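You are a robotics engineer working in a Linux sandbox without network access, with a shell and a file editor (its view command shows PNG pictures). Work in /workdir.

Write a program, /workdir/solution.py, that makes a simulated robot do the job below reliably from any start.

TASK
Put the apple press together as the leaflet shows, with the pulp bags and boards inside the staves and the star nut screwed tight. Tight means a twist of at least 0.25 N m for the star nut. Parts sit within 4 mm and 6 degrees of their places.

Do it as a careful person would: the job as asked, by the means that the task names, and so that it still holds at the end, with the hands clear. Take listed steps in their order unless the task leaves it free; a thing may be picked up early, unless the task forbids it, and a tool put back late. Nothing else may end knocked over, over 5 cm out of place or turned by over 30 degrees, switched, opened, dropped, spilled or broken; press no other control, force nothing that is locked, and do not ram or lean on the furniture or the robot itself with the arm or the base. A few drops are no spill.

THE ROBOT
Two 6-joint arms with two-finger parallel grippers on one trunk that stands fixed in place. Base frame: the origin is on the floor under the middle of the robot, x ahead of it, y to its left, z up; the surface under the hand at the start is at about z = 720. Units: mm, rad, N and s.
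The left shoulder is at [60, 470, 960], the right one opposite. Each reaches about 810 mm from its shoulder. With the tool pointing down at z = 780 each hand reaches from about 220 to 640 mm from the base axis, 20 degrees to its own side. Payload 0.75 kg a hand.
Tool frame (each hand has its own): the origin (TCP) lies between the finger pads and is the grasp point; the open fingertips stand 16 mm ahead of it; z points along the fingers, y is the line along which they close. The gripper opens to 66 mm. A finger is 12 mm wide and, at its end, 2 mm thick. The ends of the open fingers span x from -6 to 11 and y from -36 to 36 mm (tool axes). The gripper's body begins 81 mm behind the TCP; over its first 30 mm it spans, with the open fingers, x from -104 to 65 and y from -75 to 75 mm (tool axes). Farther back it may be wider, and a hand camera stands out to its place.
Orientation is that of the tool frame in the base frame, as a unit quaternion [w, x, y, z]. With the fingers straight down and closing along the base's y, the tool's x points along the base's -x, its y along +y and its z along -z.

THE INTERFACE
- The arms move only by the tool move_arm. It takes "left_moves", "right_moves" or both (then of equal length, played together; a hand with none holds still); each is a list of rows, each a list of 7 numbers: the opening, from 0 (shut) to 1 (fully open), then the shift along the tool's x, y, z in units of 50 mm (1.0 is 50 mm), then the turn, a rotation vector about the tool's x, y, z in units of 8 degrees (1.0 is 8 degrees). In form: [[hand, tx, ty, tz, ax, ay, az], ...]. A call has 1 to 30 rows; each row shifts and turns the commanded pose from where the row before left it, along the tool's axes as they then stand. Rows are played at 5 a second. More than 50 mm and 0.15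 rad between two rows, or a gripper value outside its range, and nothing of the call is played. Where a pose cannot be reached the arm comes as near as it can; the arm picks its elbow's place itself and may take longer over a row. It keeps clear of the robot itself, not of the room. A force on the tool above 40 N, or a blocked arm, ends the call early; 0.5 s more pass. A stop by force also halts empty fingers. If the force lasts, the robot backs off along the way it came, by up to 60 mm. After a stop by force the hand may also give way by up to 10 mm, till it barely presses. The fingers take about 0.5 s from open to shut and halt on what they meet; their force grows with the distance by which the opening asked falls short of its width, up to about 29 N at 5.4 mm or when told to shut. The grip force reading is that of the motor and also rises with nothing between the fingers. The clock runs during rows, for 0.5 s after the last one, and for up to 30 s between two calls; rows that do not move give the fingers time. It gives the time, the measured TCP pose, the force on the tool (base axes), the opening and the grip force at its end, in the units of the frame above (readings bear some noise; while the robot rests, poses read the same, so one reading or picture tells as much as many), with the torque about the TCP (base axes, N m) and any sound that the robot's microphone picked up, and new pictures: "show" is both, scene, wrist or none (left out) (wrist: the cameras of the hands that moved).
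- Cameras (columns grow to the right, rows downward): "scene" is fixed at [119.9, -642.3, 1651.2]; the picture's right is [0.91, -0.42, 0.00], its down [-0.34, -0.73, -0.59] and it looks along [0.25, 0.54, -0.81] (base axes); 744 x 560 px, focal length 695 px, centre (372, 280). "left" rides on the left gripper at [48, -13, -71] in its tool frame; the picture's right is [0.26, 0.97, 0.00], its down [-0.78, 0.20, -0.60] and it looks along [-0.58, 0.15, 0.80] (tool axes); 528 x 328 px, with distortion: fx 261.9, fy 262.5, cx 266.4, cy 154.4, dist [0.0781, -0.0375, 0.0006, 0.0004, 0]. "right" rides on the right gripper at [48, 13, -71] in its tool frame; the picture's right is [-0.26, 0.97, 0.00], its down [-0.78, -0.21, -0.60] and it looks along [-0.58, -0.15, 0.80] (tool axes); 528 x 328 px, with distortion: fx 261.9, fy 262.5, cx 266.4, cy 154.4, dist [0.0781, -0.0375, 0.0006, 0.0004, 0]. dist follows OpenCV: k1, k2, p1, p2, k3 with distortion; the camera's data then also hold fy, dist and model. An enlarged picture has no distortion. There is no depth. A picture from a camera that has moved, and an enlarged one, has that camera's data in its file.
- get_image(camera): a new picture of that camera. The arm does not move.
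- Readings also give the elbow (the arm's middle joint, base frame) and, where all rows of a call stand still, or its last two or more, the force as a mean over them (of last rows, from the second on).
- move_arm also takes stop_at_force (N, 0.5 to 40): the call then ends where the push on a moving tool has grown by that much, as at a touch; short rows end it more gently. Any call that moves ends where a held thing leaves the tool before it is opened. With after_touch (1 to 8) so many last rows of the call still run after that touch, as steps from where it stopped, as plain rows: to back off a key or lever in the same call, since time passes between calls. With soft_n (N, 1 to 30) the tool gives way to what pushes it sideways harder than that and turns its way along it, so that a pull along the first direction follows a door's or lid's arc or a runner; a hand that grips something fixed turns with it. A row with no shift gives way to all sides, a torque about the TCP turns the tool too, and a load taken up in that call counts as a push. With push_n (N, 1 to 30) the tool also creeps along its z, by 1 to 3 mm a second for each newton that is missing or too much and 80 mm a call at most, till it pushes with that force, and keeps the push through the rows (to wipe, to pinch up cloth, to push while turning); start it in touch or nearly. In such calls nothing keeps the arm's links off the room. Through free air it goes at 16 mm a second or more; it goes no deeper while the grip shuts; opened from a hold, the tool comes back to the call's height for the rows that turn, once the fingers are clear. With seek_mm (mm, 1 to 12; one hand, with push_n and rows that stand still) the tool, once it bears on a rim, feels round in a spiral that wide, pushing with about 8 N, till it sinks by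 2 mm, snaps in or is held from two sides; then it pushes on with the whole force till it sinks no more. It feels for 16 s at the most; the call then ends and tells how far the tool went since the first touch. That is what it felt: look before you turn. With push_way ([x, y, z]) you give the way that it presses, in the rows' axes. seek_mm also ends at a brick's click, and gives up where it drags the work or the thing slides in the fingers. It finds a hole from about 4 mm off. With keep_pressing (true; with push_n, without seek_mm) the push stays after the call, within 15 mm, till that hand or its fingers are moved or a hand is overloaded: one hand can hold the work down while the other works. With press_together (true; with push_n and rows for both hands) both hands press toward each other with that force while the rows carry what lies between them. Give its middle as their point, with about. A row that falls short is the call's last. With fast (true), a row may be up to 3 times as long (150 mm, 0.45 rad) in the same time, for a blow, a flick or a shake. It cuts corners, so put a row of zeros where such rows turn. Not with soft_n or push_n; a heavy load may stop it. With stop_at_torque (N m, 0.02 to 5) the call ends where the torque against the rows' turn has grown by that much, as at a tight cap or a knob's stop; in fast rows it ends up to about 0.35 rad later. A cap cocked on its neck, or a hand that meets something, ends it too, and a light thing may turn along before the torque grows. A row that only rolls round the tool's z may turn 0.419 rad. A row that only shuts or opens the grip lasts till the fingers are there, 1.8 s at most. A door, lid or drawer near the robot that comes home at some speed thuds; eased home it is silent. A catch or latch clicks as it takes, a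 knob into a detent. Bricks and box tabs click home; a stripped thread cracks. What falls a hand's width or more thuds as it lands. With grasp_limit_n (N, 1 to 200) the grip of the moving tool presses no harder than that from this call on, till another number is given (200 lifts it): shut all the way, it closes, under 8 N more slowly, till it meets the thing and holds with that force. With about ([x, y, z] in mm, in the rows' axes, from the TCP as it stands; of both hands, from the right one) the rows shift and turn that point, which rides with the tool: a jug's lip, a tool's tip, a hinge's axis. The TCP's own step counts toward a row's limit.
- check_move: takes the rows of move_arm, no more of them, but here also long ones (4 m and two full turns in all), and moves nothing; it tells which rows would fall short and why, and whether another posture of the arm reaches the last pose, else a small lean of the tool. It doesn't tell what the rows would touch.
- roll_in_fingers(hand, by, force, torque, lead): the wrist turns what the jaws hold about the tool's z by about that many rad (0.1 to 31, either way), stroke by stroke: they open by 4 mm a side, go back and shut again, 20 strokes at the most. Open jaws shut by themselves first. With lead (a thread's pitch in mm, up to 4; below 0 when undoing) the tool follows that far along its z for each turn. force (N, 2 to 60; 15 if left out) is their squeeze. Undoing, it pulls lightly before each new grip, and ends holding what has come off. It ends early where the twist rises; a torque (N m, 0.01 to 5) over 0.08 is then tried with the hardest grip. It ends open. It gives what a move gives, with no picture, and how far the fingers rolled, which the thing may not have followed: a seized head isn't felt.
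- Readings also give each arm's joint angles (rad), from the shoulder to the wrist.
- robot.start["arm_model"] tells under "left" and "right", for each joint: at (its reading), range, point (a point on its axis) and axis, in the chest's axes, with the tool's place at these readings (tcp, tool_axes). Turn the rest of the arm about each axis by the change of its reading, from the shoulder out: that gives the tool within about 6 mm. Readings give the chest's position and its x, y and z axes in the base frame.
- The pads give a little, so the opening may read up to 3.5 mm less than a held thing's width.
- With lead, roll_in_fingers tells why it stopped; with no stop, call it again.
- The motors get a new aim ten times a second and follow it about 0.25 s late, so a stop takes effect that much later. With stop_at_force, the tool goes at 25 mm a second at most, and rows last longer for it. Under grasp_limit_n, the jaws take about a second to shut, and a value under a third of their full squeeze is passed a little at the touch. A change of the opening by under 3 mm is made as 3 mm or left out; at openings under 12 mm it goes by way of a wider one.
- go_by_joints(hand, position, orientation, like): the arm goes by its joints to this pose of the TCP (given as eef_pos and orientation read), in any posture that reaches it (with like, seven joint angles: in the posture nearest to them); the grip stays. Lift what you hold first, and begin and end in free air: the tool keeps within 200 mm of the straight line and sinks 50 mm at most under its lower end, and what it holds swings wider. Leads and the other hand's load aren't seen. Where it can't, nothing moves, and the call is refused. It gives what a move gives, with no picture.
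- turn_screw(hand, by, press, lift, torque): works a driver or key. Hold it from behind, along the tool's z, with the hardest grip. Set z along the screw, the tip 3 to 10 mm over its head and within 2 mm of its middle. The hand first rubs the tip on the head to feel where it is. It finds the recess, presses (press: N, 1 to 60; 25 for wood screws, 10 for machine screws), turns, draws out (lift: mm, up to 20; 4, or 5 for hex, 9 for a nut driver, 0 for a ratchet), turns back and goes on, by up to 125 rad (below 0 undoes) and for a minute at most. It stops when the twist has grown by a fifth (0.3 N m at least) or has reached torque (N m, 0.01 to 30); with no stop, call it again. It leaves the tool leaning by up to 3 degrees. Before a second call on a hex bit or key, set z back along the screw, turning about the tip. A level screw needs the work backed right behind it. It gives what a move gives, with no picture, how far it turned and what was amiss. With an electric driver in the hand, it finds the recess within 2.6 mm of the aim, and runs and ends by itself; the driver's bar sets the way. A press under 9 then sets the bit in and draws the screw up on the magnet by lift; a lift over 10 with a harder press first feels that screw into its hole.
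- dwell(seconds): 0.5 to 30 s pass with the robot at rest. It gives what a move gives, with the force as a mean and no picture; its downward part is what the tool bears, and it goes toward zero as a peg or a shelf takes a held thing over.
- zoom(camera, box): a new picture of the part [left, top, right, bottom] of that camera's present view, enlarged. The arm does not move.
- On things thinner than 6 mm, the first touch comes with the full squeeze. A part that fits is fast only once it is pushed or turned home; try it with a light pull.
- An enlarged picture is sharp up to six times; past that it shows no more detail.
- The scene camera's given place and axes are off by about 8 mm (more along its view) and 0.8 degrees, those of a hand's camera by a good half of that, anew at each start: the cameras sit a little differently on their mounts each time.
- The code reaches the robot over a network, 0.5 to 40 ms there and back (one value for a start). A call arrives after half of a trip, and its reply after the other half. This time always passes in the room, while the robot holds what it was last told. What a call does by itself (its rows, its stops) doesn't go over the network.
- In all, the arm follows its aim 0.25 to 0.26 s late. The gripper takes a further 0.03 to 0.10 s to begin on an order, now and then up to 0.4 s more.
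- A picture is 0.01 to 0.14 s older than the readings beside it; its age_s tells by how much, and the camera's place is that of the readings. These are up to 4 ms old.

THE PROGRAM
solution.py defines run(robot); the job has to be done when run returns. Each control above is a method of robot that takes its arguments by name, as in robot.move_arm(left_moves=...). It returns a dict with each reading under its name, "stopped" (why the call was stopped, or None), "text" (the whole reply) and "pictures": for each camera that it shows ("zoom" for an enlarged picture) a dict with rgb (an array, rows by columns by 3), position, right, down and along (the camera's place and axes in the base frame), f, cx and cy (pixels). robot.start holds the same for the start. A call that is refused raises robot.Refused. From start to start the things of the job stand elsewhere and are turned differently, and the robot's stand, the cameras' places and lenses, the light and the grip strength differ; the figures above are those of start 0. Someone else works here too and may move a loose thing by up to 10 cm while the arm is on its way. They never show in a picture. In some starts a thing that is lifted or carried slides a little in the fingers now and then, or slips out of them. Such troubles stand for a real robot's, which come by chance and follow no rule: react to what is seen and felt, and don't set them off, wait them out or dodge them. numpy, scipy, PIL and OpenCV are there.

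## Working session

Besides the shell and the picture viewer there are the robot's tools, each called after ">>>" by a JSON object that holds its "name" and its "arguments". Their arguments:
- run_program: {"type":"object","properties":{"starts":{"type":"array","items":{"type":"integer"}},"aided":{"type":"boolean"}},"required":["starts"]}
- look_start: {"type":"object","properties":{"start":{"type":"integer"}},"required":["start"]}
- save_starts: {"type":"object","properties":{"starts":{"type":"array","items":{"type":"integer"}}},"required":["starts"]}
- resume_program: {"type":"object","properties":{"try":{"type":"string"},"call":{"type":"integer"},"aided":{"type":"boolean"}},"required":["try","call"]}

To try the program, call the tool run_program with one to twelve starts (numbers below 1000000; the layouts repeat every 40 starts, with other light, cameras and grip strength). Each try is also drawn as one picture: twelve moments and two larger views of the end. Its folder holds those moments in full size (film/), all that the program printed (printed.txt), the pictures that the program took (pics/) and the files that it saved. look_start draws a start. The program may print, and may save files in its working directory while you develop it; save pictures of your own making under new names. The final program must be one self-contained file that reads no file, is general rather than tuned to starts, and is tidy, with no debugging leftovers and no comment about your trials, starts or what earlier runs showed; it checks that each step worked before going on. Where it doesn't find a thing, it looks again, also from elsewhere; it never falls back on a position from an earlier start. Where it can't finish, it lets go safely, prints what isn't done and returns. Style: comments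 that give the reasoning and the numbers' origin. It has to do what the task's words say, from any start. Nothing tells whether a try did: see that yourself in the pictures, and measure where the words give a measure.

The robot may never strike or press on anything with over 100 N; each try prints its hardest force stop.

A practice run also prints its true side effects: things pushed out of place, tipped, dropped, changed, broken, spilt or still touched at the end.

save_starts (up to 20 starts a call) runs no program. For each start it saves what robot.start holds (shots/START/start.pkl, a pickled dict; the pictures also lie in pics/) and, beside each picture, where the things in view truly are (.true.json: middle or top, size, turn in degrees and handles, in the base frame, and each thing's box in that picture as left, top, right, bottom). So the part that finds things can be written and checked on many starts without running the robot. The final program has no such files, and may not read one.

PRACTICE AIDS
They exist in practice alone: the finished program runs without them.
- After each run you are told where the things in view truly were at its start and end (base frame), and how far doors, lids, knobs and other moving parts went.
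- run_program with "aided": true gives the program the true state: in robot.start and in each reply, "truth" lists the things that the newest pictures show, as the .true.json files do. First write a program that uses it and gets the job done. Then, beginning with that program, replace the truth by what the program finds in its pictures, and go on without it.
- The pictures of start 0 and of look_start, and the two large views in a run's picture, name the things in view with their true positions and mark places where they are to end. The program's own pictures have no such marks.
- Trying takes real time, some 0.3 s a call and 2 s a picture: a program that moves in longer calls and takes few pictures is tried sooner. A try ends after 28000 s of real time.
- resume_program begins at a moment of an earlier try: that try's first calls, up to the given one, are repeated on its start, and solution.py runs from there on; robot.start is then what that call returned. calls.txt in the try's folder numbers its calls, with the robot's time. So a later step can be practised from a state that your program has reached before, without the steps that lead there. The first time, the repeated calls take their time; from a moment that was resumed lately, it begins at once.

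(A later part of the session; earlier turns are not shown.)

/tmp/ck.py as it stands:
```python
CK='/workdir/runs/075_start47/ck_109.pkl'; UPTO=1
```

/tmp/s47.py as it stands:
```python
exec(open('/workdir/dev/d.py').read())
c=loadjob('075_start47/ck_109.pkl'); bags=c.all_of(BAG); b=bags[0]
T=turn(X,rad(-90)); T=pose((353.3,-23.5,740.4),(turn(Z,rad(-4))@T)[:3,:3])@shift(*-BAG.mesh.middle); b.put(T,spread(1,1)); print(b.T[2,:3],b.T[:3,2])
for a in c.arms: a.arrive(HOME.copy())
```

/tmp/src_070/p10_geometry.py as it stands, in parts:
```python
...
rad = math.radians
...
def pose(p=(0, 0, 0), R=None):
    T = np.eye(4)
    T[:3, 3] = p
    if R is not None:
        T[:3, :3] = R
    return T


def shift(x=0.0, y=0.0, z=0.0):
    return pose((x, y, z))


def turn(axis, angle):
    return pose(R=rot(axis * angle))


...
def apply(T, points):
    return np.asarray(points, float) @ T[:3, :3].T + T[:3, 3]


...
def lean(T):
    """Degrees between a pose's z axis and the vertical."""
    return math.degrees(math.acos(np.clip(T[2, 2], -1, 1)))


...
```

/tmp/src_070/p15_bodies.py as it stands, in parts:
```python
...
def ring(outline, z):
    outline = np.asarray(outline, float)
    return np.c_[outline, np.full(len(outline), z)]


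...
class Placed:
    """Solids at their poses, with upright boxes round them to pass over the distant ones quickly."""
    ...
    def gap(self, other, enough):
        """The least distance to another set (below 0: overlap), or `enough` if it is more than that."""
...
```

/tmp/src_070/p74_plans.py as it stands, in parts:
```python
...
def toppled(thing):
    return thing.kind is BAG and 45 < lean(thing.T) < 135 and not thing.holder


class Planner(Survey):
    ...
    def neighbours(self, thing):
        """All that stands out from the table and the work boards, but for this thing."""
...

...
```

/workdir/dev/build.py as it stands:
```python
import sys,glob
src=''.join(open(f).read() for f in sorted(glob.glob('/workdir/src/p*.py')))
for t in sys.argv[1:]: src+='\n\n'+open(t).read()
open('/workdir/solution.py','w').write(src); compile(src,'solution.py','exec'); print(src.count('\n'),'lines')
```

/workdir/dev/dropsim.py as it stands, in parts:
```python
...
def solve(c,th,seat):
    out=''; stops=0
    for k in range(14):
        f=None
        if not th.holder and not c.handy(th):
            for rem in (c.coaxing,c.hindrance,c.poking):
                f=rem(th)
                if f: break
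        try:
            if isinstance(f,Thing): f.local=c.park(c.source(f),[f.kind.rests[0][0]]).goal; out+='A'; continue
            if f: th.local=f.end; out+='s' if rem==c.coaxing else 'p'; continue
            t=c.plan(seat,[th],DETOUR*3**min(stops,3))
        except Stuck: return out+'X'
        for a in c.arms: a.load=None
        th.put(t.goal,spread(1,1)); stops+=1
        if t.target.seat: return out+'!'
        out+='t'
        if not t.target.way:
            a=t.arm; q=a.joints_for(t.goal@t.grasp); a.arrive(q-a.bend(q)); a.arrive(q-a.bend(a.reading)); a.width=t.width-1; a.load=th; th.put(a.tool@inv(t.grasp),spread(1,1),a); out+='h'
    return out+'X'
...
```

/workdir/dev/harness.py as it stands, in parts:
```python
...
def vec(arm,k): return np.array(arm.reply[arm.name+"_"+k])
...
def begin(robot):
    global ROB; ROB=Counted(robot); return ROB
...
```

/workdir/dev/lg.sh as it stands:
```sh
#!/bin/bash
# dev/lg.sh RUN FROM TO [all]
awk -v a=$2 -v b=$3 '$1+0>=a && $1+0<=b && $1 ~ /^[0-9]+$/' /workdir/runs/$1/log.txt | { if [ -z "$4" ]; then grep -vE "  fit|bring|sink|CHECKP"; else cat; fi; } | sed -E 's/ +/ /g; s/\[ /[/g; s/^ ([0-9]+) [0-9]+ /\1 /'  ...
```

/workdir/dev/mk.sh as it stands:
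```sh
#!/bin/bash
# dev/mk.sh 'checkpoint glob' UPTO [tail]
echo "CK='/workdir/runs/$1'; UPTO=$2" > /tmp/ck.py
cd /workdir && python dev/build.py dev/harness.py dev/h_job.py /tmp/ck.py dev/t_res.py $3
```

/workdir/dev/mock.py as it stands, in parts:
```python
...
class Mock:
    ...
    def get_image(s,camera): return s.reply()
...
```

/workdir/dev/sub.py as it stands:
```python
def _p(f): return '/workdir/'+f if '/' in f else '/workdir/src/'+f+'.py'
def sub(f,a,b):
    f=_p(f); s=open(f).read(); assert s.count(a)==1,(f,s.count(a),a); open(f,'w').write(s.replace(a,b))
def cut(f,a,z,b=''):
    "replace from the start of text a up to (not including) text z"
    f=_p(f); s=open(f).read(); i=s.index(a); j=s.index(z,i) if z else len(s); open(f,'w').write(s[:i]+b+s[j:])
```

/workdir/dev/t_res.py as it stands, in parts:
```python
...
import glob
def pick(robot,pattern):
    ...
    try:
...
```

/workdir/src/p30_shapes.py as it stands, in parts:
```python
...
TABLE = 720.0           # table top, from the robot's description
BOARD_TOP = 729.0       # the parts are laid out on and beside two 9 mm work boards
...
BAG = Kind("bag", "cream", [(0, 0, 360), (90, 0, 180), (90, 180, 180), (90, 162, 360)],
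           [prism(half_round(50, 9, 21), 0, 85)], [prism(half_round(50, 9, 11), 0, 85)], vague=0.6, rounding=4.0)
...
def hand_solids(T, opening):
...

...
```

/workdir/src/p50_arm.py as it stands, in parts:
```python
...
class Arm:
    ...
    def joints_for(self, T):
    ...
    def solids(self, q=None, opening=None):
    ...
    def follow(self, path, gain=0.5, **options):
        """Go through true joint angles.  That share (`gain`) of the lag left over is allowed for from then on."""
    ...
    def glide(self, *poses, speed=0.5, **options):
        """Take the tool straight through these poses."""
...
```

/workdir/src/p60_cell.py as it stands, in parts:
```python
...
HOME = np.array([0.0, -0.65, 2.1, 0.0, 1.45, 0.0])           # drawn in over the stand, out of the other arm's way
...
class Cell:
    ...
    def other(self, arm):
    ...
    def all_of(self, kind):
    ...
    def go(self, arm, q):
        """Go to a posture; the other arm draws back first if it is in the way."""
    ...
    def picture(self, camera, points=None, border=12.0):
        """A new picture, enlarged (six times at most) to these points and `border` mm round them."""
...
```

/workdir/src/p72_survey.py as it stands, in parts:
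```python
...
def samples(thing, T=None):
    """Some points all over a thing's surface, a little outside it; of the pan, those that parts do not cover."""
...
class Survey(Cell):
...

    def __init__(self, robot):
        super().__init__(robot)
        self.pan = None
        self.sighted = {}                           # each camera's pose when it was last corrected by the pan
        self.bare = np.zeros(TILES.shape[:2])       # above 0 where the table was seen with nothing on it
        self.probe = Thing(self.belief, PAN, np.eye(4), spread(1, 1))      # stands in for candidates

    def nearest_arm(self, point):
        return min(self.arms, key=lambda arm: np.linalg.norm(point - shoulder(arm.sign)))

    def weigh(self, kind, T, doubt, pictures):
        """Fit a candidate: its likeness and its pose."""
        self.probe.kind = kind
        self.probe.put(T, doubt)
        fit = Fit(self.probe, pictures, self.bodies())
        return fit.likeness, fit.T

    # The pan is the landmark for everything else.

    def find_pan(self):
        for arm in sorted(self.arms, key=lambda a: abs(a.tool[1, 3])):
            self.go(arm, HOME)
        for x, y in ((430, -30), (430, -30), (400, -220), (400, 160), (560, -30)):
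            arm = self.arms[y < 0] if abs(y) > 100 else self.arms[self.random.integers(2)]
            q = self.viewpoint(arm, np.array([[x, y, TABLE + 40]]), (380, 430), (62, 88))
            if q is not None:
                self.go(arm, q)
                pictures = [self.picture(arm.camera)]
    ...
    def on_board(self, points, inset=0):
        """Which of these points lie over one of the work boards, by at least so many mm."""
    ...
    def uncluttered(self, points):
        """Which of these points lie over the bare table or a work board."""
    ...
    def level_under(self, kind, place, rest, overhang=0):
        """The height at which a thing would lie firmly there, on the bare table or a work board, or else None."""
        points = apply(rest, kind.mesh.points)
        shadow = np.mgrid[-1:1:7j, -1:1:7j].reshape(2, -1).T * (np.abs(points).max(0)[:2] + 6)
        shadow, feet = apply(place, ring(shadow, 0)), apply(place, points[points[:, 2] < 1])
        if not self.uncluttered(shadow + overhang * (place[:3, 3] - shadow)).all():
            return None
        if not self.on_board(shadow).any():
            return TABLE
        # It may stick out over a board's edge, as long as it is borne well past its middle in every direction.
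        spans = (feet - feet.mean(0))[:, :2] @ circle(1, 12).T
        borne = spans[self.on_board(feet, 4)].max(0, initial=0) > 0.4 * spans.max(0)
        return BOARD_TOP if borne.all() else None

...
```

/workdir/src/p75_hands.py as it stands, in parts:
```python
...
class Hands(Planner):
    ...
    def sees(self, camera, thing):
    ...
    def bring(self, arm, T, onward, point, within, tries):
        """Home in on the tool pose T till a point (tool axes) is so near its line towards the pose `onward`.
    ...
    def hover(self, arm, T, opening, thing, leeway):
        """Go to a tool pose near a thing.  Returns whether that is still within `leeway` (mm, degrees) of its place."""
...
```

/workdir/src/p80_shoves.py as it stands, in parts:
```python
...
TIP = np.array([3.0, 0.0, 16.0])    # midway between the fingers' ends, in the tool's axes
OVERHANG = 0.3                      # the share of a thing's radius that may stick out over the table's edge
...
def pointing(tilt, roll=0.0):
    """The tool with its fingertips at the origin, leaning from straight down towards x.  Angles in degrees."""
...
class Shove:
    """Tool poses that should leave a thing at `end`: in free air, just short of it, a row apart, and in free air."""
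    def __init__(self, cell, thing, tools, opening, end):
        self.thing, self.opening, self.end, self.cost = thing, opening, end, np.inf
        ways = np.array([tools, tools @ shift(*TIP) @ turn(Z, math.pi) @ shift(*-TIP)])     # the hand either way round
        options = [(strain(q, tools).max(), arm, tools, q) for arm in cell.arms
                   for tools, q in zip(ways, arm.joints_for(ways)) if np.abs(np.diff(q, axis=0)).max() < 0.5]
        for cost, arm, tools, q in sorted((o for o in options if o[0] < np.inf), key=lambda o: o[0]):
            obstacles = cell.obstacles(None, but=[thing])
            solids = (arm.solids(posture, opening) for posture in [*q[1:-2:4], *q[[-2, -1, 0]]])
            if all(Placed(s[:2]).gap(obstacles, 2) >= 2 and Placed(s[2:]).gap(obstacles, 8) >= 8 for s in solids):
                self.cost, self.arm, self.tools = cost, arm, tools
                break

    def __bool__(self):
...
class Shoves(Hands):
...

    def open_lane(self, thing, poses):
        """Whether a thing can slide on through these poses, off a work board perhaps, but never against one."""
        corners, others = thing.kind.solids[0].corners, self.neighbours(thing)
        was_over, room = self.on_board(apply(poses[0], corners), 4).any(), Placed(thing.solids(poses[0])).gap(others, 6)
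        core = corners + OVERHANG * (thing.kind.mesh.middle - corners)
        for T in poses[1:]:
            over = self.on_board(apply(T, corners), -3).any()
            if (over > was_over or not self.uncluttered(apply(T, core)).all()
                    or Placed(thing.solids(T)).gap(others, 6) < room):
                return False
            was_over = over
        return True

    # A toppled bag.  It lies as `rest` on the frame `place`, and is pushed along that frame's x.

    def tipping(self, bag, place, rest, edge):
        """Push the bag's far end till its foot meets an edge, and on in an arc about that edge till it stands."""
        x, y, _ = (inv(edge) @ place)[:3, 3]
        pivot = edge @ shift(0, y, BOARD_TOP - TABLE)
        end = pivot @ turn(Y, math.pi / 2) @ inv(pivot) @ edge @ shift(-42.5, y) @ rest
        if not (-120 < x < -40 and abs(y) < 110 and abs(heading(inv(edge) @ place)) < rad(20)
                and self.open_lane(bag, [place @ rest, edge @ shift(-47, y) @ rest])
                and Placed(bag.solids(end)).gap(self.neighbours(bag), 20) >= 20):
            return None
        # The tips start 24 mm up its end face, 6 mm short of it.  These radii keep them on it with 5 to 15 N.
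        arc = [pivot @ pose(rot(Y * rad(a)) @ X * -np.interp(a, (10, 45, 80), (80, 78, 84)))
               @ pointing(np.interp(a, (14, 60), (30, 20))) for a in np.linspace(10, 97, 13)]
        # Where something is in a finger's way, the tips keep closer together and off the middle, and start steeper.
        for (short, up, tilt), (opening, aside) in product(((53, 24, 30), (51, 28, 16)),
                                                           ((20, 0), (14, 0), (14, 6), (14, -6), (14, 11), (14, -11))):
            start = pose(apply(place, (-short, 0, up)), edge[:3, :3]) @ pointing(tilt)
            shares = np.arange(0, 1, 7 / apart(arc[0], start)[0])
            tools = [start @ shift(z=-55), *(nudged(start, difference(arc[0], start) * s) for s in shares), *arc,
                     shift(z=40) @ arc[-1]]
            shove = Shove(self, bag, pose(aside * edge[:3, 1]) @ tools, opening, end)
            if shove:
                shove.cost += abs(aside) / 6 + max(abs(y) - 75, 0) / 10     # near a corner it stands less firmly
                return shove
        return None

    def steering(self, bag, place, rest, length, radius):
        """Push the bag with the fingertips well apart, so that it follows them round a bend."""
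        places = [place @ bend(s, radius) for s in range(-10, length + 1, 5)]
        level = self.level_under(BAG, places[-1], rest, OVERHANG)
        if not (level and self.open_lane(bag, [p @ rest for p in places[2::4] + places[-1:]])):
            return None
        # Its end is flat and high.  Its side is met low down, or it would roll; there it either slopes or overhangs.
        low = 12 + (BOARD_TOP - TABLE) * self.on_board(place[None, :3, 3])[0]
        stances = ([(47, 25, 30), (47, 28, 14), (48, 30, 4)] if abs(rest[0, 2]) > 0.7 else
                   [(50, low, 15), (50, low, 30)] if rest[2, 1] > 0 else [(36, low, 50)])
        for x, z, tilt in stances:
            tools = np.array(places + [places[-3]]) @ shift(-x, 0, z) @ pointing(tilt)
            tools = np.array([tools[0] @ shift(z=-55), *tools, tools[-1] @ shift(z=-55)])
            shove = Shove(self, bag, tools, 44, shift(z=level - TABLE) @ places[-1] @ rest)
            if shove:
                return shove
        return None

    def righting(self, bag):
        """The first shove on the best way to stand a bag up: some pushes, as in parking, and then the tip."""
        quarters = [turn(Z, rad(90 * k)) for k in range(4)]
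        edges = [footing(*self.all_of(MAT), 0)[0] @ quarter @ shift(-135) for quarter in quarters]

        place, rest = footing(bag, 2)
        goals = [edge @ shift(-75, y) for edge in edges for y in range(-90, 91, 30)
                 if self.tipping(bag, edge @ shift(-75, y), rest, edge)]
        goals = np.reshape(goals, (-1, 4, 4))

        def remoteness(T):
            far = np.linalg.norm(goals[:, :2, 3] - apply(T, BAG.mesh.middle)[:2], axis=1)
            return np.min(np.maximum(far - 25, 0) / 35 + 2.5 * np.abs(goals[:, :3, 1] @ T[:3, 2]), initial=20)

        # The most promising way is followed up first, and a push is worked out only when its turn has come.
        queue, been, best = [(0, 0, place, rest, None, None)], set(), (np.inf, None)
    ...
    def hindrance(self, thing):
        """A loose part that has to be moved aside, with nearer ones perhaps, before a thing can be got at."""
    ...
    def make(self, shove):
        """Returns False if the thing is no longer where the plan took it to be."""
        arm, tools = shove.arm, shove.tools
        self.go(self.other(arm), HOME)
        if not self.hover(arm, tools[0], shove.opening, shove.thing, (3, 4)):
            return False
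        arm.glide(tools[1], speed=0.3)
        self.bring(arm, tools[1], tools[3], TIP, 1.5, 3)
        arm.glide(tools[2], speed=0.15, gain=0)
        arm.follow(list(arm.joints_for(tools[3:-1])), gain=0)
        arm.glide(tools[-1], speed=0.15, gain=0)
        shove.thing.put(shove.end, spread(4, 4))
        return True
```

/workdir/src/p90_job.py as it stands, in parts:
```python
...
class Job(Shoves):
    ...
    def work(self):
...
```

```bash
cd /workdir && sed -n 110,170p src/p15_bodies.py; dev/lg.sh 073_start12 337 349 all | cut -c1-220; sed -n 340,349p runs/073_start12/calls.txt | cut -c1-400; ls runs/073_start12 | head -30; cat dev/h_job.py
```

```text
        along = np.clip(points @ middle / lengths, 0, lengths)
        near = np.flatnonzero((middle @ middle - 2 * along * (points @ middle) / lengths + along ** 2
                               < body.radius ** 2) & ~out)
        if len(near):
            quads, normals = apply(T, body.quads), body.normals @ T[:3, :3].T
            level = (normals * quads[:, 0]).sum(1)
            quads, normals, level = (a[level < 0] for a in (quads, normals, level))
            sides = np.cross(np.roll(quads, -1, 1), quads).astype(np.float32)
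            hit = normals.astype(np.float32) @ rays[near].T < (level - 0.15)[:, None]
            for k in range(4):
                hit &= sides[:, k] @ rays[near].T >= 0
            out[near] = hit.any(0)
    return out


def directions(vectors, most):
    """Up to `most` distinct directions among the vectors, the longest first."""
    kept = []
    for v in sorted(vectors, key=lambda v: -v @ v):
        if v @ v > 1e-6 and len(kept) < most and all(abs(unit(v) @ k) < 0.999 for k in kept):
            kept.append(unit(v))
    return np.array(kept)


class Solid(Mesh):
    """A convex piece of a thing or of the robot, for working out clearances."""

    def __init__(self, quads):
        super().__init__(quads, spacing=1000.0)
        self.axes = directions(self.normals, 30)
        self.edges = directions(self.tangents * self.lengths[:, None], 7)


class Placed:
    """Solids at their poses, with upright boxes round them to pass over the distant ones quickly."""

    def __init__(self, pairs):
        self.pairs = pairs
        self.corners = [apply(T, s.corners) for s, T in pairs]
        self.low = np.array([c.min(0) for c in self.corners]).reshape(-1, 3)
        self.high = np.array([c.max(0) for c in self.corners]).reshape(-1, 3)

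    def gap(self, other, enough):
        """The least distance to another set (below 0: overlap), or `enough` if it is more than that."""
        boxes = np.maximum(self.low[:, None] - other.high, other.low - self.high[:, None]).max(2)
        for i, j in zip(*np.nonzero(boxes < enough)):
            (a, A), (b, B) = self.pairs[i], other.pairs[j]
            # Two convex solids are parted along a face's normal or across two edges, if at all.
            u, v = a.edges @ A[:3, :3].T, b.edges @ B[:3, :3].T
            across = (u[:, None, [1, 2, 0]] * v[:, [2, 0, 1]] - u[:, None, [2, 0, 1]] * v[:, [1, 2, 0]]).reshape(-1, 3)
            across /= np.sqrt((across ** 2).sum(1, keepdims=True)) + 1e-9
            axes = np.concatenate([a.axes @ A[:3, :3].T, b.axes @ B[:3, :3].T, across]).T
            p, q = self.corners[i] @ axes, other.corners[j] @ axes
            parted = np.maximum(p.min(0) - q.max(0), q.min(0) - p.max(0))[(axes ** 2).sum(0) > 0.9].max()
            enough = min(enough, max(parted, boxes[i, j]))
        return enough
337 fit 235 bag rrr like 0.64 score 0.77 col 0.88 n 410 surp 2.4 moved [0.13 1.09 -1.87] [-1.32 -1.74 -0.09]
337 fit 236 bag rrr like 0.65 score 0.77 col 0.86 n 410 surp 2.2 moved [0.1 1.06 -0.07] [-1.21 -0.05 -1.14]
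337 fit 237 bag rrr like 0.22 score 0.54 col 0.87 n 388 surp 2.5 moved [5.64 -1.23 5.45] [-2.05 -4.37 -1.22]
337 fit 238 bag rrr like 0.17 score 0.50 col 0.88 n 355 surp 3.0 moved [3.4 -6.15 1.73] [-1.16 -2.29 -0.66]
337 fit 239 bag rrr like 0.12 score 0.47 col 0.69 n 382 surp 3.1 moved [0.07 -2.41 -1.12] [-3.8 -5.26 -1.05]
337 fit 240 bag rrr like 0.22 score 0.57 col 0.81 n 373 surp 2.6 moved [-4.46 -1.43 4.2 ] [1.7 6.34 -1.01]
337 fit 241 bag rrr like 0.25 score 0.53 col 0.73 n 411 surp 3.3 moved [2.27 0.4 1.17] [0.29 -5.75 1.08]
337 fit 242 bag rrr like 0.18 score 0.54 col 0.79 n 396 surp 3.2 moved [4.16 2.22 5.49] [6.28 -8.93 -1.88]
337 fit 243 bag rrr like 0.16 score 0.52 col 0.77 n 448 surp 3.9 moved [1.73 -3.9 6.96] [1.64 -5.53 -1.74]
337 fit 244 bag rrr like 0.14 score 0.47 col 0.66 n 443 surp 2.6 moved [1.56 -3.23 0.45] [1.58 4.16 -1.58]
337 fit 245 bag rrr like 0.18 score 0.52 col 0.72 n 397 surp 4.0 moved [-2.79 -10.39 9.48] [-11.76 5.51 -0. ]
337 fit 246 bag rrr like 0.30 score 0.55 col 0.72 n 423 surp 3.7 moved [-2.09 0.41 2.95] [0.09 -2.19 -1.23]
337 fit 247 bag rrr like 0.27 score 0.54 col 0.73 n 442 surp 4.4 moved [0.23 -5.73 -7.9 ] [-1.94 2.37 -1.16]
337 fit 248 bag rrr like 0.21 score 0.57 col 0.80 n 407 surp 3.9 moved [-2.81 5.09 8.07] [3.36 12.85 -0.92]
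337 fit 249 bag rrr like 0.61 score 0.76 col 0.89 n 410 surp 2.6 moved [-0.12 0.19 0.17] [-0.29 -0.09 0.07]
337 fit 250 bag rrr like 0.65 score 0.77 col 0.85 n 411 surp 2.1 moved [0.23 0.52 0.2 ] [-0.25 -0.07 -0.14]
337 identify 1.43 bag
337 examine True bag at [566.17 -595.39 741.57] -> [567.38 -594.56 740.52] up [0. -1. -0.]
337 FOUND bag [567.38 -594.56 740.52] lean 90.25
337 CHECKPOINT found bag
342 fit 251 pan r like 0.29 score 0.80 col 0.80 n 76 surp 0.3 moved [-0. -0. 0.] [0. -0. -0.]
343 fit 252 bag r like 0.59 score 0.75 col 0.99 n 78 surp 1.0 moved [-0.03 -0.02 -0.16] [-0.07 0.1 -0.04]
344 bring (tool axes) [1.19 0.98 -0.31] -> [1.19 0.98 -0.31] 0
347 make True right bag cost 2.21 w 20.00 end [568.52 -539.92 771.5 ] lean 179.75 axis [-0. -0. -1.] F [2.1 -1.2 -3.2]
347 LOST bag [568.52 -539.92 771.5 ] 
340 666.8 s go_by_joints
341 671.1 s move_arm
342 671.2 s zoom
343 671.3 s zoom
344 673.3 s move_arm
345 674.5 s move_arm
346 677.8 s move_arm
347 680.1 s move_arm
348 681.9 s move_arm
349 683.0 s move_arm
calls.txt
ck_1040.pkl
ck_126.pkl
ck_160.pkl
ck_213.pkl
ck_230.pkl
ck_249.pkl
ck_268.pkl
ck_285.pkl
ck_303.pkl
ck_337.pkl
ck_370.pkl
ck_404.pkl
ck_439.pkl
ck_475.pkl
ck_510.pkl
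ck_540.pkl
ck_574.pkl
ck_608.pkl
ck_641.pkl
ck_659.pkl
ck_691.pkl
ck_720.pkl
ck_805.pkl
ck_889.pkl
ck_91.pkl
ck_938.pkl
ck_989.pkl
dbg
film
# ---- dev: logging of the job's steps
def _seatname(s): return '%s%d'%(s.kind.name,round(math.degrees(heading(s.local))/30)%12) if s else 'station'
def rel(th,goal):
    d=difference(th.T,goal); R=goal[:3,:3]; return 'off',R.T@d[:3],np.degrees(R.T@d[3:])
logged(Planner,'order',lambda s,r,kind:[_seatname(x) for x in r])
logged(Planner,'plan',lambda s,r,seat,things,*a:(_seatname(seat),r.arm.name,('held' if r.source.thing.holder is r.arm else 'OFFERED') if r.source.thing.holder else centre(r.source.thing),'->',_seatname(r.target.seat),r.goal[:3,3],'cost',r.cost,'tilt %.0f'%(180-lean(r.grasp)),'w',float(r.width),'way',r.target.way[-1][:3,3] if r.target.way else 'MID-AIR'))
logged(Hands,'take',lambda s,r,t:(r,'width',float(t.arm.width),'of',float(t.width)))
logged(Hands,'arrive',lambda s,r,t:(r,*rel(t.arm.load,t.goal),'grasp off %.1f mm %.1f deg'%apart(inv(t.arm.load.local),t.grasp)))
logged(Hands,'enter',lambda s,r,arm,goal,m:(r,*rel(arm.load,goal),'F',vec(arm,'wrist_force')))
logged(Hands,'deliver',lambda s,r,t,*a:(r,*rel(t.source.thing,t.goal)))
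logged(Hands,'sink',lambda s,r,arm,goal,h:(h,*rel(arm.load,goal),'F',vec(arm,'wrist_force')))
_br=Hands.bring
def _logbr(s,arm,T,on,pt,*a):
    m=lambda:T[:3,:3].T@(apply(arm.tool,pt)-apply(T,pt)); b=m(); n=ROB.n; r=_br(s,arm,T,on,pt,*a); log('bring (tool axes)',b,'->',m(),ROB.n-n); return r
Hands.bring=_logbr
def truth_of(c,th):
    r=ROB.get_image(camera='scene'); tr=r.get('truth') or []; key=dict(bag='bag',board='board',stave='stave').get(th.kind.name,th.kind.name)
    T=[t for t in tr if key in t['name']]; pn=[t for t in tr if 'pan' in t['name']]
    if not T or not pn: return None
    P=shift(*pn[0]['centre'][:2],720)@turn(Z,rad(pn[0]['yaw']))@shift(0,11); near=apply(inv(c.pan.T),centre(th)); t=min(T,key=lambda t:np.linalg.norm(apply(inv(P),t['centre'])-near))
    d=apply(inv(P),t['centre'])-near
    return (d,t['yaw']-pn[0]['yaw'],t['tilt']) if np.linalg.norm(d)<25 else None
_fill=Job.fill
def _logfill(s,seat):
    _fill(s,seat); th=[t for t in s.things if t.seat is seat][0]
    log('FILLED',_seatname(seat),'misfit %.1f mm %.1f deg'%tuple(misfit(th,s.pan.T@seat.local)),*(['truth-belief',truth_of(s,th)] if ROB.truth else [])); checkpoint(s,_seatname(seat))
Job.fill=_logfill
_fa=Job.find_again
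def _logfa(s,th): log('LOST',th.kind.name,centre(th),'held' if th.holder else ''); _fa(s,th); log('FOUND',th.kind.name,centre(th),'lean',lean(th.T))
Job.find_again=_logfa
def adopt(c):
    "an old checkpoint becomes a Job"
    c.__class__=Job
    if c.bare.shape!=TILES.shape[:2]: c.bare=np.pad(c.bare,[(2,4),(0,0)]); c.map_under([t for t in c.things if t.kind in GRASPS and t.kind is not STAVE])
    for k,v in dict(later={},sighted={},tight=False,cameras=[c.scene]+[a.camera for a in c.arms]).items(): c.__dict__.setdefault(k,v)
    for t in c.things+[c.probe]: t.__dict__.setdefault('seat',None); t.__dict__.setdefault('carrier',t.__dict__.pop('holder',None))
    c.__dict__.setdefault('turned',0.); c.__dict__.setdefault('friction',[.15])
    for a in c.arms: a.both=c.arms; a.__dict__.setdefault('gripped',0.); a.__dict__.setdefault('command',forward(a.sign,a.aim))
    for a in c.arms: c.sighted.setdefault(a.camera,np.eye(4))
    return c
_lg=Hands.let_go
def _loglg(s,arm,o):
    if not arm.load: log('let go of nothing, width',float(arm.width))
    _lg(s,arm,o)
Hands.let_go=_loglg
def sounds(arm): return [l for l in arm.reply['text'].splitlines() if 'sound' in l.lower() or 'hear' in l.lower()]
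logged(Job,'follow_nut',lambda s,r,nut:(r,'yaw',math.degrees(heading(nut.T)),'lean',lean(nut.T),'pan',s.pan.T[:2,3],math.degrees(heading(s.pan.T))))
logged(Job,'screw',lambda s,r,nut:(r,))
_wi=Hands.wind
def _logwi(s,arm,T,n,a,*p,**k):
    try: _wi(s,arm,T,n,a,*p,**k)
    finally: log('wind %.0f got %.1f'%(math.degrees(a),math.degrees(heading(T@inv(arm.tool)))),'F',vec(arm,'wrist_force'),'T',vec(arm,'wrist_torque'),'w',float(arm.width),sounds(arm))
Hands.wind=_logwi
_cg=Counted.__getattr__
def _cget(s,k):
    f=_cg(s,k)
    def g(**kw):
        r=f(**kw); x=[l for l in r.get('text','').splitlines() if 'sound' in l.lower() or 'heard' in l.lower()]
        if x: log('SOUND',x)
        return r
    return g
Counted.__getattr__=_cget
_ro=Cell.route
def _logro(s,arm,q0,q1,*a):
    g=[Placed(arm.with_load(q)).gap(Placed(s.other(arm).with_load(s.other(arm).q)),40) for q in(q0,q1)]
    if min(g)<25: log('CLOSE to other arm',arm.name,np.array(g))
    return _ro(s,arm,q0,q1,*a)
Cell.route=_logro
_sv=Survey.survey
def _logsv(s): _sv(s); describe(s); checkpoint(s,"surveyed")
Survey.survey=_logsv
logged(Shoves,'make',lambda s,r,sh:(r,sh.arm.name,sh.thing.kind.name,'cost',sh.cost,'w',float(sh.opening),'end',apply(sh.end,sh.thing.kind.mesh.middle),'lean',lean(sh.end),'axis',sh.end[:3,2],'F',vec(sh.arm,'wrist_force')))
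_ex=Arm.expect
def _logex(s,T,mm):
    d=apart(s.tool,T)[0]
    if d>.55*mm: log('EXPECT',s.name,float(d),'of',mm)
    _ex(s,T,mm)
Arm.expect=_logex
```

```bash
cd /workdir && cat > dev/t_tip.py <<'E'
def snap(c,th,name):
    ps=[c.picture(cam,samples(th),60) for cam in c.cameras if c.sees(cam,th)>.1]
    if ps: cv2.imwrite(f'{name}.jpg',np.hstack([cv2.resize(p.rgb,(400,280)) for p in ps])[...,::-1])
def run(robot):
    r=begin(robot); c=pick(robot,CK); bag=[b for b in c.all_of(BAG) if toppled(b)][0]
    sh=c.righting(bag); arm,tools=sh.arm,sh.tools
    c.go(c.other(arm),HOME); c.hover(arm,tools[0],sh.opening,bag,(3,4))
    arm.glide(tools[1],speed=.3); c.bring(arm,tools[1],tools[3],TIP,1.5,3); snap(c,bag,'s0')
    arm.glide(tools[2],speed=.15,gain=0); n=len(tools)
    for k,(a,b) in enumerate(((3,n-13),(n-13,n-11),(n-11,n-9),(n-9,n-6),(n-6,n-1))):
        arm.follow(list(arm.joints_for(tools[a:b])),gain=0); snap(c,bag,f's{k+1}')
        print(k,apply(tools[b-1],TIP).round(1),(apply(arm.tool,TIP)-apply(tools[b-1],TIP)).round(1),vec(arm,'wrist_force'))
    print([t for t in robot.get_image(camera='scene').get('truth') or [] if 'bag' in t['name']])
E
dev/mk.sh '073_start12/ck_337.pkl' 1 dev/t_tip.py
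```

```text
3416 lines
```

>>> {"name": "resume_program", "arguments": {"try": "073_start12", "call": 337}}

```text
start 12: the program ran to its end; ended at 673 s after 24 calls; force stops 0; side effects: none; picture: runs/077_start12/film.png
truly, at the start (base frame, mm): apple press pan middle [479.0, -162.0, 810.0], turned -88.0 degrees; oak stave middle [361.0, 245.0, 789.0], turned -88.0 degrees; oak stave middle [363.0, 201.0, 789.0], turned -88.0 degrees; oak stave middle [365.0, 157.0, 789.0], turned -88.0 degrees; oak stave middle [367.0, 113.0, 789.0], turned -88.0 degrees; oak stave middle [369.0, 69.0, 789.0], turned -88.0 degrees; oak stave middle [371.0, 25.0, 789.0], turned -88.0 degrees; oak stave middle [423.0, 248.0, 789.0], turned -88.0 degrees; oak stave middle [425.0, 204.0, 789.0], turned -88.0 degrees; oak stave middle [427.0, 160.0, 789.0], turned -88.0 degrees; oak stave middle [429.0, 116.0, 789.0], turned -88.0 degrees; oak stave middle [431.0, 72.0, 789.0], turned -88.0 degrees; oak stave middle [433.0, 28.0, 789.0], turned -88.0 degrees; basket hoop middle [552.0, 85.0, 751.0], turned 84.0 degrees; pulp bag middle [363.0, -345.0, 771.0], turned -145.0 degrees; half-round pressing board middle [578.0, -350.0, 737.0], turned -91.0 degrees
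truly, at the end (base frame, mm): apple press pan middle [479.0, -162.0, 810.0], turned -88.0 degrees; oak stave middle [361.0, 245.0, 789.0], turned -88.0 degrees; oak stave middle [363.0, 201.0, 789.0], turned -88.0 degrees; oak stave middle [365.0, 157.0, 789.0], turned -88.0 degrees; oak stave middle [367.0, 113.0, 789.0], turned -88.0 degrees; oak stave middle [369.0, 69.0, 789.0], turned -88.0 degrees; oak stave middle [371.0, 25.0, 789.0], turned -88.0 degrees; oak stave middle [423.0, 248.0, 789.0], turned -88.0 degrees; oak stave middle [425.0, 204.0, 789.0], turned -88.0 degrees; oak stave middle [427.0, 160.0, 789.0], turned -88.0 degrees; oak stave middle [429.0, 116.0, 789.0], turned -88.0 degrees; oak stave middle [431.0, 72.0, 789.0], turned -88.0 degrees; oak stave middle [433.0, 28.0, 789.0], turned -88.0 degrees; basket hoop middle [552.0, 85.0, 751.0], turned 84.0 degrees; pulp bag middle [519.0, -161.0, 792.0], turned -88.0 degrees; half-round pressing board middle [345.0, -218.0, 728.0], turned -80.0 degrees
0 [ 566.6 -630.4  742.9] [ -3.1 -11.9   1. ] [ 9.6 -9.1 -3.8]
1 [ 566.8 -623.6  761.8] [-0.9 -3.6  1.3] [ 9.9 -5.5 -2.8]
2 [ 567.  -612.5  778.3] [-0.1  0.   0.7] [ 9.5 -3.8 -2.2]
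3 [ 567.5 -591.   799.4] [-0.7 -1.1 -0.6] [ 9.  -3.9 -2.3]
4 [ 568.5 -541.4  812.4] [0.8 1.1 1.6] [ 8.5 -3.4 -1.7]
[]
```

```bash
cd /workdir && python -c "
import cv2,numpy as np,glob
ims=[cv2.imread(f) for f in sorted(glob.glob('runs/077_start12/s?.jpg'))]
w=max(i.shape[1] for i in ims); ims=[np.pad(i,((0,0),(0,w-i.shape[1]),(0,0))) for i in ims]
print(len(ims),w)
cv2.imwrite('/tmp/v.png',np.hstack([np.vstack(ims[:3]),np.vstack(ims[3:])]))"
```

```text
6 800
```

View /tmp/v.png

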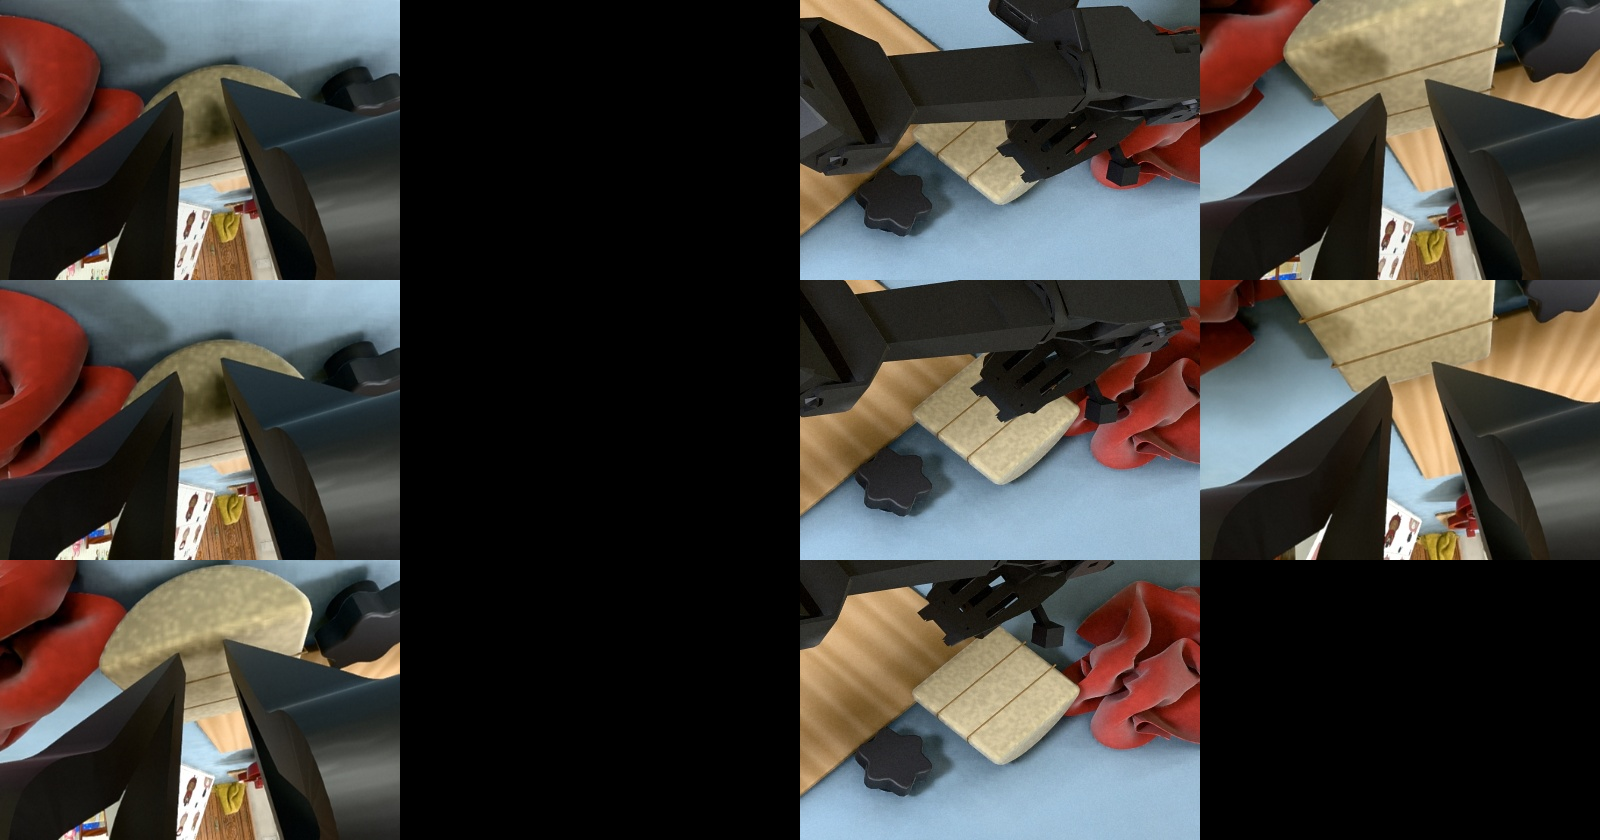

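```bash
cd /workdir && python dev/build.py && cat > /tmp/st.py <<'E'
exec(open('/workdir/dev/d.py').read())
for name,rest in (('down',BAG.rests[1][0]),('up',BAG.rests[2][0])):
  print(name,rest[2,:3],rest[:3,2])
  for k in (0,1):
    r=turn(Z,rad(90*k))@rest; body=Placed([(s,r) for s in BAG.solids]); print(' lengthwise' if abs(r[0,2])>.7 else ' side')
    for z,tilt in ((12,50),(12,30),(12,15),(12,0),(12,-15),(25,30),(28,14),(30,4),(30,-12),(30,-25),(34,15),(34,0),(34,-15)):
        out=[]
        for roll in (0,180):
            x=next((x for x in np.arange(90,0,-.5) if Placed(hand_solids(shift(-x,0,z)@pointing(tilt,roll),44)).gap(body,1)<0),None); out.append(x)
        print('   ',z,tilt,out)
E
python /tmp/st.py
```

```text
3224 lines
down [0. 1. 0.] [ 0. -1.  0.]
 side
    12 50 [np.float64(46.0), np.float64(46.0)]
    12 30 [np.float64(48.0), np.float64(48.0)]
    12 15 [np.float64(49.5), np.float64(49.5)]
    12 0 [np.float64(50.0), np.float64(50.0)]
    12 -15 [np.float64(52.5), np.float64(51.0)]
    25 30 [np.float64(37.5), np.float64(37.5)]
    28 14 [np.float64(36.0), np.float64(36.0)]
    30 4 [np.float64(35.0), np.float64(35.0)]
    30 -12 [np.float64(36.5), np.float64(36.5)]
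    30 -25 [np.float64(37.5), np.float64(37.5)]
    34 15 [np.float64(27.0), np.float64(27.0)]
    34 0 [np.float64(30.0), np.float64(30.0)]
    34 -15 [np.float64(32.0), np.float64(32.0)]
 lengthwise
    12 50 [np.float64(45.5), np.float64(45.5)]
    12 30 [np.float64(46.5), np.float64(46.5)]
    12 15 [np.float64(51.0), np.float64(48.5)]
    12 0 [np.float64(59.5), np.float64(56.5)]
    12 -15 [np.float64(70.5), np.float64(66.5)]
    25 30 [np.float64(46.5), np.float64(46.5)]
    28 14 [np.float64(49.0), np.float64(48.0)]
    30 4 [np.float64(51.0), np.float64(50.0)]
    30 -12 [np.float64(55.5), np.float64(54.0)]
    30 -25 [np.float64(61.5), np.float64(59.0)]
    34 15 [np.float64(48.0), np.float64(47.5)]
    34 0 [np.float64(50.0), np.float64(49.5)]
    34 -15 [np.float64(53.5), np.float64(52.5)]
up [ 0. -1.  0.] [ 0. -1.  0.]
 side
    12 50 [np.float64(41.5), np.float64(40.0)]
    12 30 [np.float64(50.0), np.float64(47.5)]
    12 15 [np.float64(57.5), np.float64(55.0)]
    12 0 [np.float64(66.0), np.float64(63.5)]
    12 -15 [np.float64(77.5), np.float64(73.5)]
    25 30 [np.float64(51.5), np.float64(50.5)]
    28 14 [np.float64(55.5), np.float64(54.5)]
    30 4 [np.float64(57.5), np.float64(56.5)]
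    30 -12 [np.float64(62.0), np.float64(60.5)]
    30 -25 [np.float64(68.0), np.float64(65.5)]
    34 15 [np.float64(54.5), np.float64(54.0)]
    34 0 [np.float64(57.0), np.float64(56.0)]
    34 -15 [np.float64(60.0), np.float64(59.0)]
 lengthwise
    12 50 [np.float64(45.5), np.float64(45.5)]
    12 30 [np.float64(46.5), np.float64(46.5)]
    12 15 [np.float64(51.0), np.float64(48.5)]
    12 0 [np.float64(59.5), np.float64(56.5)]
    12 -15 [np.float64(70.5), np.float64(66.5)]
    25 30 [np.float64(46.5), np.float64(46.5)]
    28 14 [np.float64(49.0), np.float64(48.0)]
    30 4 [np.float64(51.0), np.float64(50.0)]
    30 -12 [np.float64(55.5), np.float64(54.0)]
    30 -25 [np.float64(61.5), np.float64(59.0)]
    34 15 [np.float64(48.0), np.float64(47.5)]
    34 0 [np.float64(50.0), np.float64(49.5)]
    34 -15 [np.float64(53.5), np.float64(52.5)]
```

```bash
cd /workdir && cp -r src /tmp/src_075 && cat > /tmp/e1.py <<'E'
exec(open('/workdir/dev/sub.py').read())
f='p80_shoves'
sub(f,'''                self.cost, self.arm, self.tools = cost, arm, tools
                break
''','''                self.cost, self.arm, self.tools = cost + 3 * cell.repeats(tools[2:-1]), arm, tools
                break
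''')
cut(f,'    def open_lane(self, thing, poses):','    # A toppled bag.','''    def __init__(self, robot):
        super().__init__(robot)
        self.pushed = []        # from where to where the fingertips have pushed or dragged something

    def repeats(self, tools):
        """How often such a shove has been made before.  As it is wanted again, it cannot have done its work."""
        return sum(np.abs(apply(tools[[0, -1]], TIP) - ends).max() < 14 for ends in self.pushed)

    def open_lane(self, thing, poses):
        """Whether a thing can slide on through these poses.

        It may brush past things and leave a work board, but it cannot climb one.
        """
        points, others = thing.kind.mesh.points, self.neighbours(thing)
        heights = apply(poses[0], points)[:, 2]
        feet = points[heights < heights.min() + BOARD_TOP - TABLE]
        core = points[::9] + OVERHANG * (thing.kind.mesh.middle - points[::9])
        was_over, room = self.on_board(apply(poses[0], feet), 3).any(), Placed(thing.solids(poses[0])).gap(others, 4)
        for T in poses[1:]:
            over = self.on_board(apply(T, feet), 3).any()
            if (over > was_over or not self.uncluttered(apply(T, core)).all()
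                    or Placed(thing.solids(T)).gap(others, 4) < min(room, max(room, 0) - 3)):
                return False
            was_over = over
        return True

''')
sub(f,'''-120 < x < -40 and abs(y) < 110 and''','''-120 < x < -38 and abs(y) < 129 and''')
sub(f,'''            shove = Shove(self, bag, pose(aside * edge[:3, 1]) @ tools, opening, end)
            if shove:
                shove.cost += abs(aside) / 6 + max(abs(y) - 75, 0) / 10     # near a corner it stands less firmly
''','''            shove = abs(y + aside) < 118 and Shove(self, bag, pose(aside * edge[:3, 1]) @ tools, opening, end)
            if shove:
                shove.cost += abs(aside) / 6 + max(abs(y) - 75, 0) / 12     # near a corner it stands less firmly
''')
sub(f,'''        stances = ([(47, 25, 30), (47, 28, 14), (48, 30, 4)] if abs(rest[0, 2]) > 0.7 else
                   [(50, low, 15), (50, low, 30)] if rest[2, 1] > 0 else [(36, low, 50)])
        for x, z, tilt in stances:
''','''        # Close to the robot the hand can only lean the other way, and a finger's edge does the pushing.
        stances = ([(47, 25, 30), (48, 28, 14), (50, 30, 4), (55, 30, -12), (60, 30, -25)] if abs(rest[0, 2]) > 0.7 else
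                   [(50, low, 15), (49, low, 30), (50, low, 0), (52, low, -15)] if rest[2, 1] > 0 else
                   [(38, low, 50), (54, 28, 14), (57, 30, 0), (62, 30, -15)])
        for k, (x, z, tilt) in enumerate(stances):
''')
sub(f,'''shift(z=level - TABLE) @ places[-1] @ rest)
            if shove:
''','''shift(z=level - TABLE) @ places[-1] @ rest)
            if shove:
                shove.cost += k / 3
''')
sub(f,'''for y in range(-90, 91, 30)
''','''for y in range(-105, 106, 30)
''')
sub(f,'''        arm.glide(tools[2], speed=0.15, gain=0)
''','''        self.pushed.append(apply(tools[[2, -2]], TIP))
        arm.glide(tools[2], speed=0.15, gain=0)
''')
sub('p72_survey','''        shadow, feet = apply(place, ring(shadow, 0)), apply(place, points[points[:, 2] < 1])
        if not self.uncluttered(shadow + overhang * (place[:3, 3] - shadow)).all():
''','''        shadow, feet = apply(place, ring(shadow * (1 - overhang), 0)), apply(place, points[points[:, 2] < 1])
        if not self.uncluttered(shadow).all():
''')
E
python /tmp/e1.py; grep -n "^def apply" -A6 src/p10_geometry.py
sed -i 's/^    c=loadck(.\/workdir\/runs\/.+p); c.__class__=Job/&; c.__dict__.setdefault("pushed",[])/' dev/d.py; sed -i "s/c.__dict__.setdefault('turned',0.);/c.__dict__.setdefault('pushed',[]); &/" dev/h_job.py; grep -n pushed dev/d.py dev/h_job.py | cut -c1-150
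sed -i 's/            if f: th.local=f.end; out+=/            if f: c.pushed.append(apply(f.tools[[2,-2]],TIP)); th.local=f.end; out+=/' dev/dropsim.py
cat > /tmp/a47.py <<'E'
exec(open('/tmp/s47.py').read())
for b in bags:
    t0=time.time(); s=c.righting(b); print(b.middle,s and (s.cost,apply(s.end,BAG.mesh.middle),lean(s.end)),time.time()-t0); 
    if not s: h=c.hindrance(b); print(h and h.kind.name,time.time()-t0)
E
python /tmp/a47.py
```

```text
69:def apply(T, points):
70-    return np.asarray(points, float) @ T[:3, :3].T + T[:3, 3]
71-
72-
73-def nudged(T, d):
74-    """T shifted by d[:3] and turned by d[3:] about its own origin, in the outer axes."""
75-    return pose(T[:3, 3] + d[:3], rot(d[3:]) @ T[:3, :3])
dev/d.py:71:    c=loadck('/workdir/runs/'+p); c.__class__=Job; c.__dict__.setdefault("pushed",[])
dev/h_job.py:37:    c.__dict__.setdefault('pushed',[]); c.__dict__.setdefault('turned',0.); c.__dict__.setdefault('friction',[.15])
[ 0. -1.  0.] [0.07 1.   0.  ]
[353.3 -23.5 740.4] (np.float64(5.061370631013537), array([356.44, -98.49, 771.5 ]), 8.537736462515939e-07) 0.1123802661895752
[ 364.55 -430.16  740.34] (np.float64(0.9491462175486463), array([ 394.  , -424.79,  740.83]), 90.38142944870441) 0.19270634651184082
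```

```bash
cd /workdir && cat > /tmp/e2.py <<'E'
exec(open('/workdir/dev/sub.py').read())
f='p80_shoves'
sub(f,'cell.repeats(tools[2:-1])','cell.repeats(tools)')
sub(f,'np.abs(apply(tools[[0, -1]], TIP) - ends).max() < 14','np.abs(tools[[2, -2], :3, 3] - ends).max() < 14')
sub(f,'self.pushed.append(apply(tools[[2, -2]], TIP))','self.pushed.append(tools[[2, -2], :3, 3])')
E
python /tmp/e2.py; sed -i 's/apply(f.tools\[\[2,-2\]\],TIP)/f.tools[[2,-2],:3,3]/' dev/dropsim.py
export OMP_NUM_THREADS=1 OPENBLAS_NUM_THREADS=1
(timeout 560 python dev/dropsim.py BAG 30 1 1 2 > /tmp/ds1.txt 2>&1 &  timeout 560 python dev/dropsim.py BAG 30 2 1 2 > /tmp/ds2.txt 2>&1; wait); cat /tmp/ds1.txt /tmp/ds2.txt
```

```text
8 layout 15 X [ 248. -117.  740.] lean 90 8s
13 layout 5 X [ 242. -424.  750.] lean 90 9s
18 layout 15 pX [ 268. -124.  740.] lean 90 10s
28 layout 15 X [ 263. -122.  740.] lean 90 9s
bag 26 of 30 sss! Asssss! psssssss! t! Asst! ssst! Asss! sssss! X sssss! sssss! ssssst! psssss! X Asssst! sss! sss! ssss! pX sssst! sss! Asssst! ppsss! AAsssssss! Assst! sssss! sss! sss! X sss!
3 layout 5 X [ 262. -271.  750.] lean 90 12s
8 layout 15 X [ 259. -110.  740.] lean 90 8s
9 layout 18 pX [ 423. -126.  740.] lean 90 11s
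13 layout 5 X [ 229. -397.  750.] lean 90 9s
18 layout 15 X [ 248. -113.  740.] lean 90 8s
22 layout 3 X [ 334. -332.  750.] lean 90 23s
bag 24 of 30 sssst! sssst! sspssssss! X AAAsssssst! sst! Assss! ssss! X pX ssssst! AAssss! sssssss! X AAssssst! sssss! AAsssssssss! sss! X ssssst! sss! sssss! X t! AAssssst! sssst! ssss! ss! ssssst! ssssst!
```

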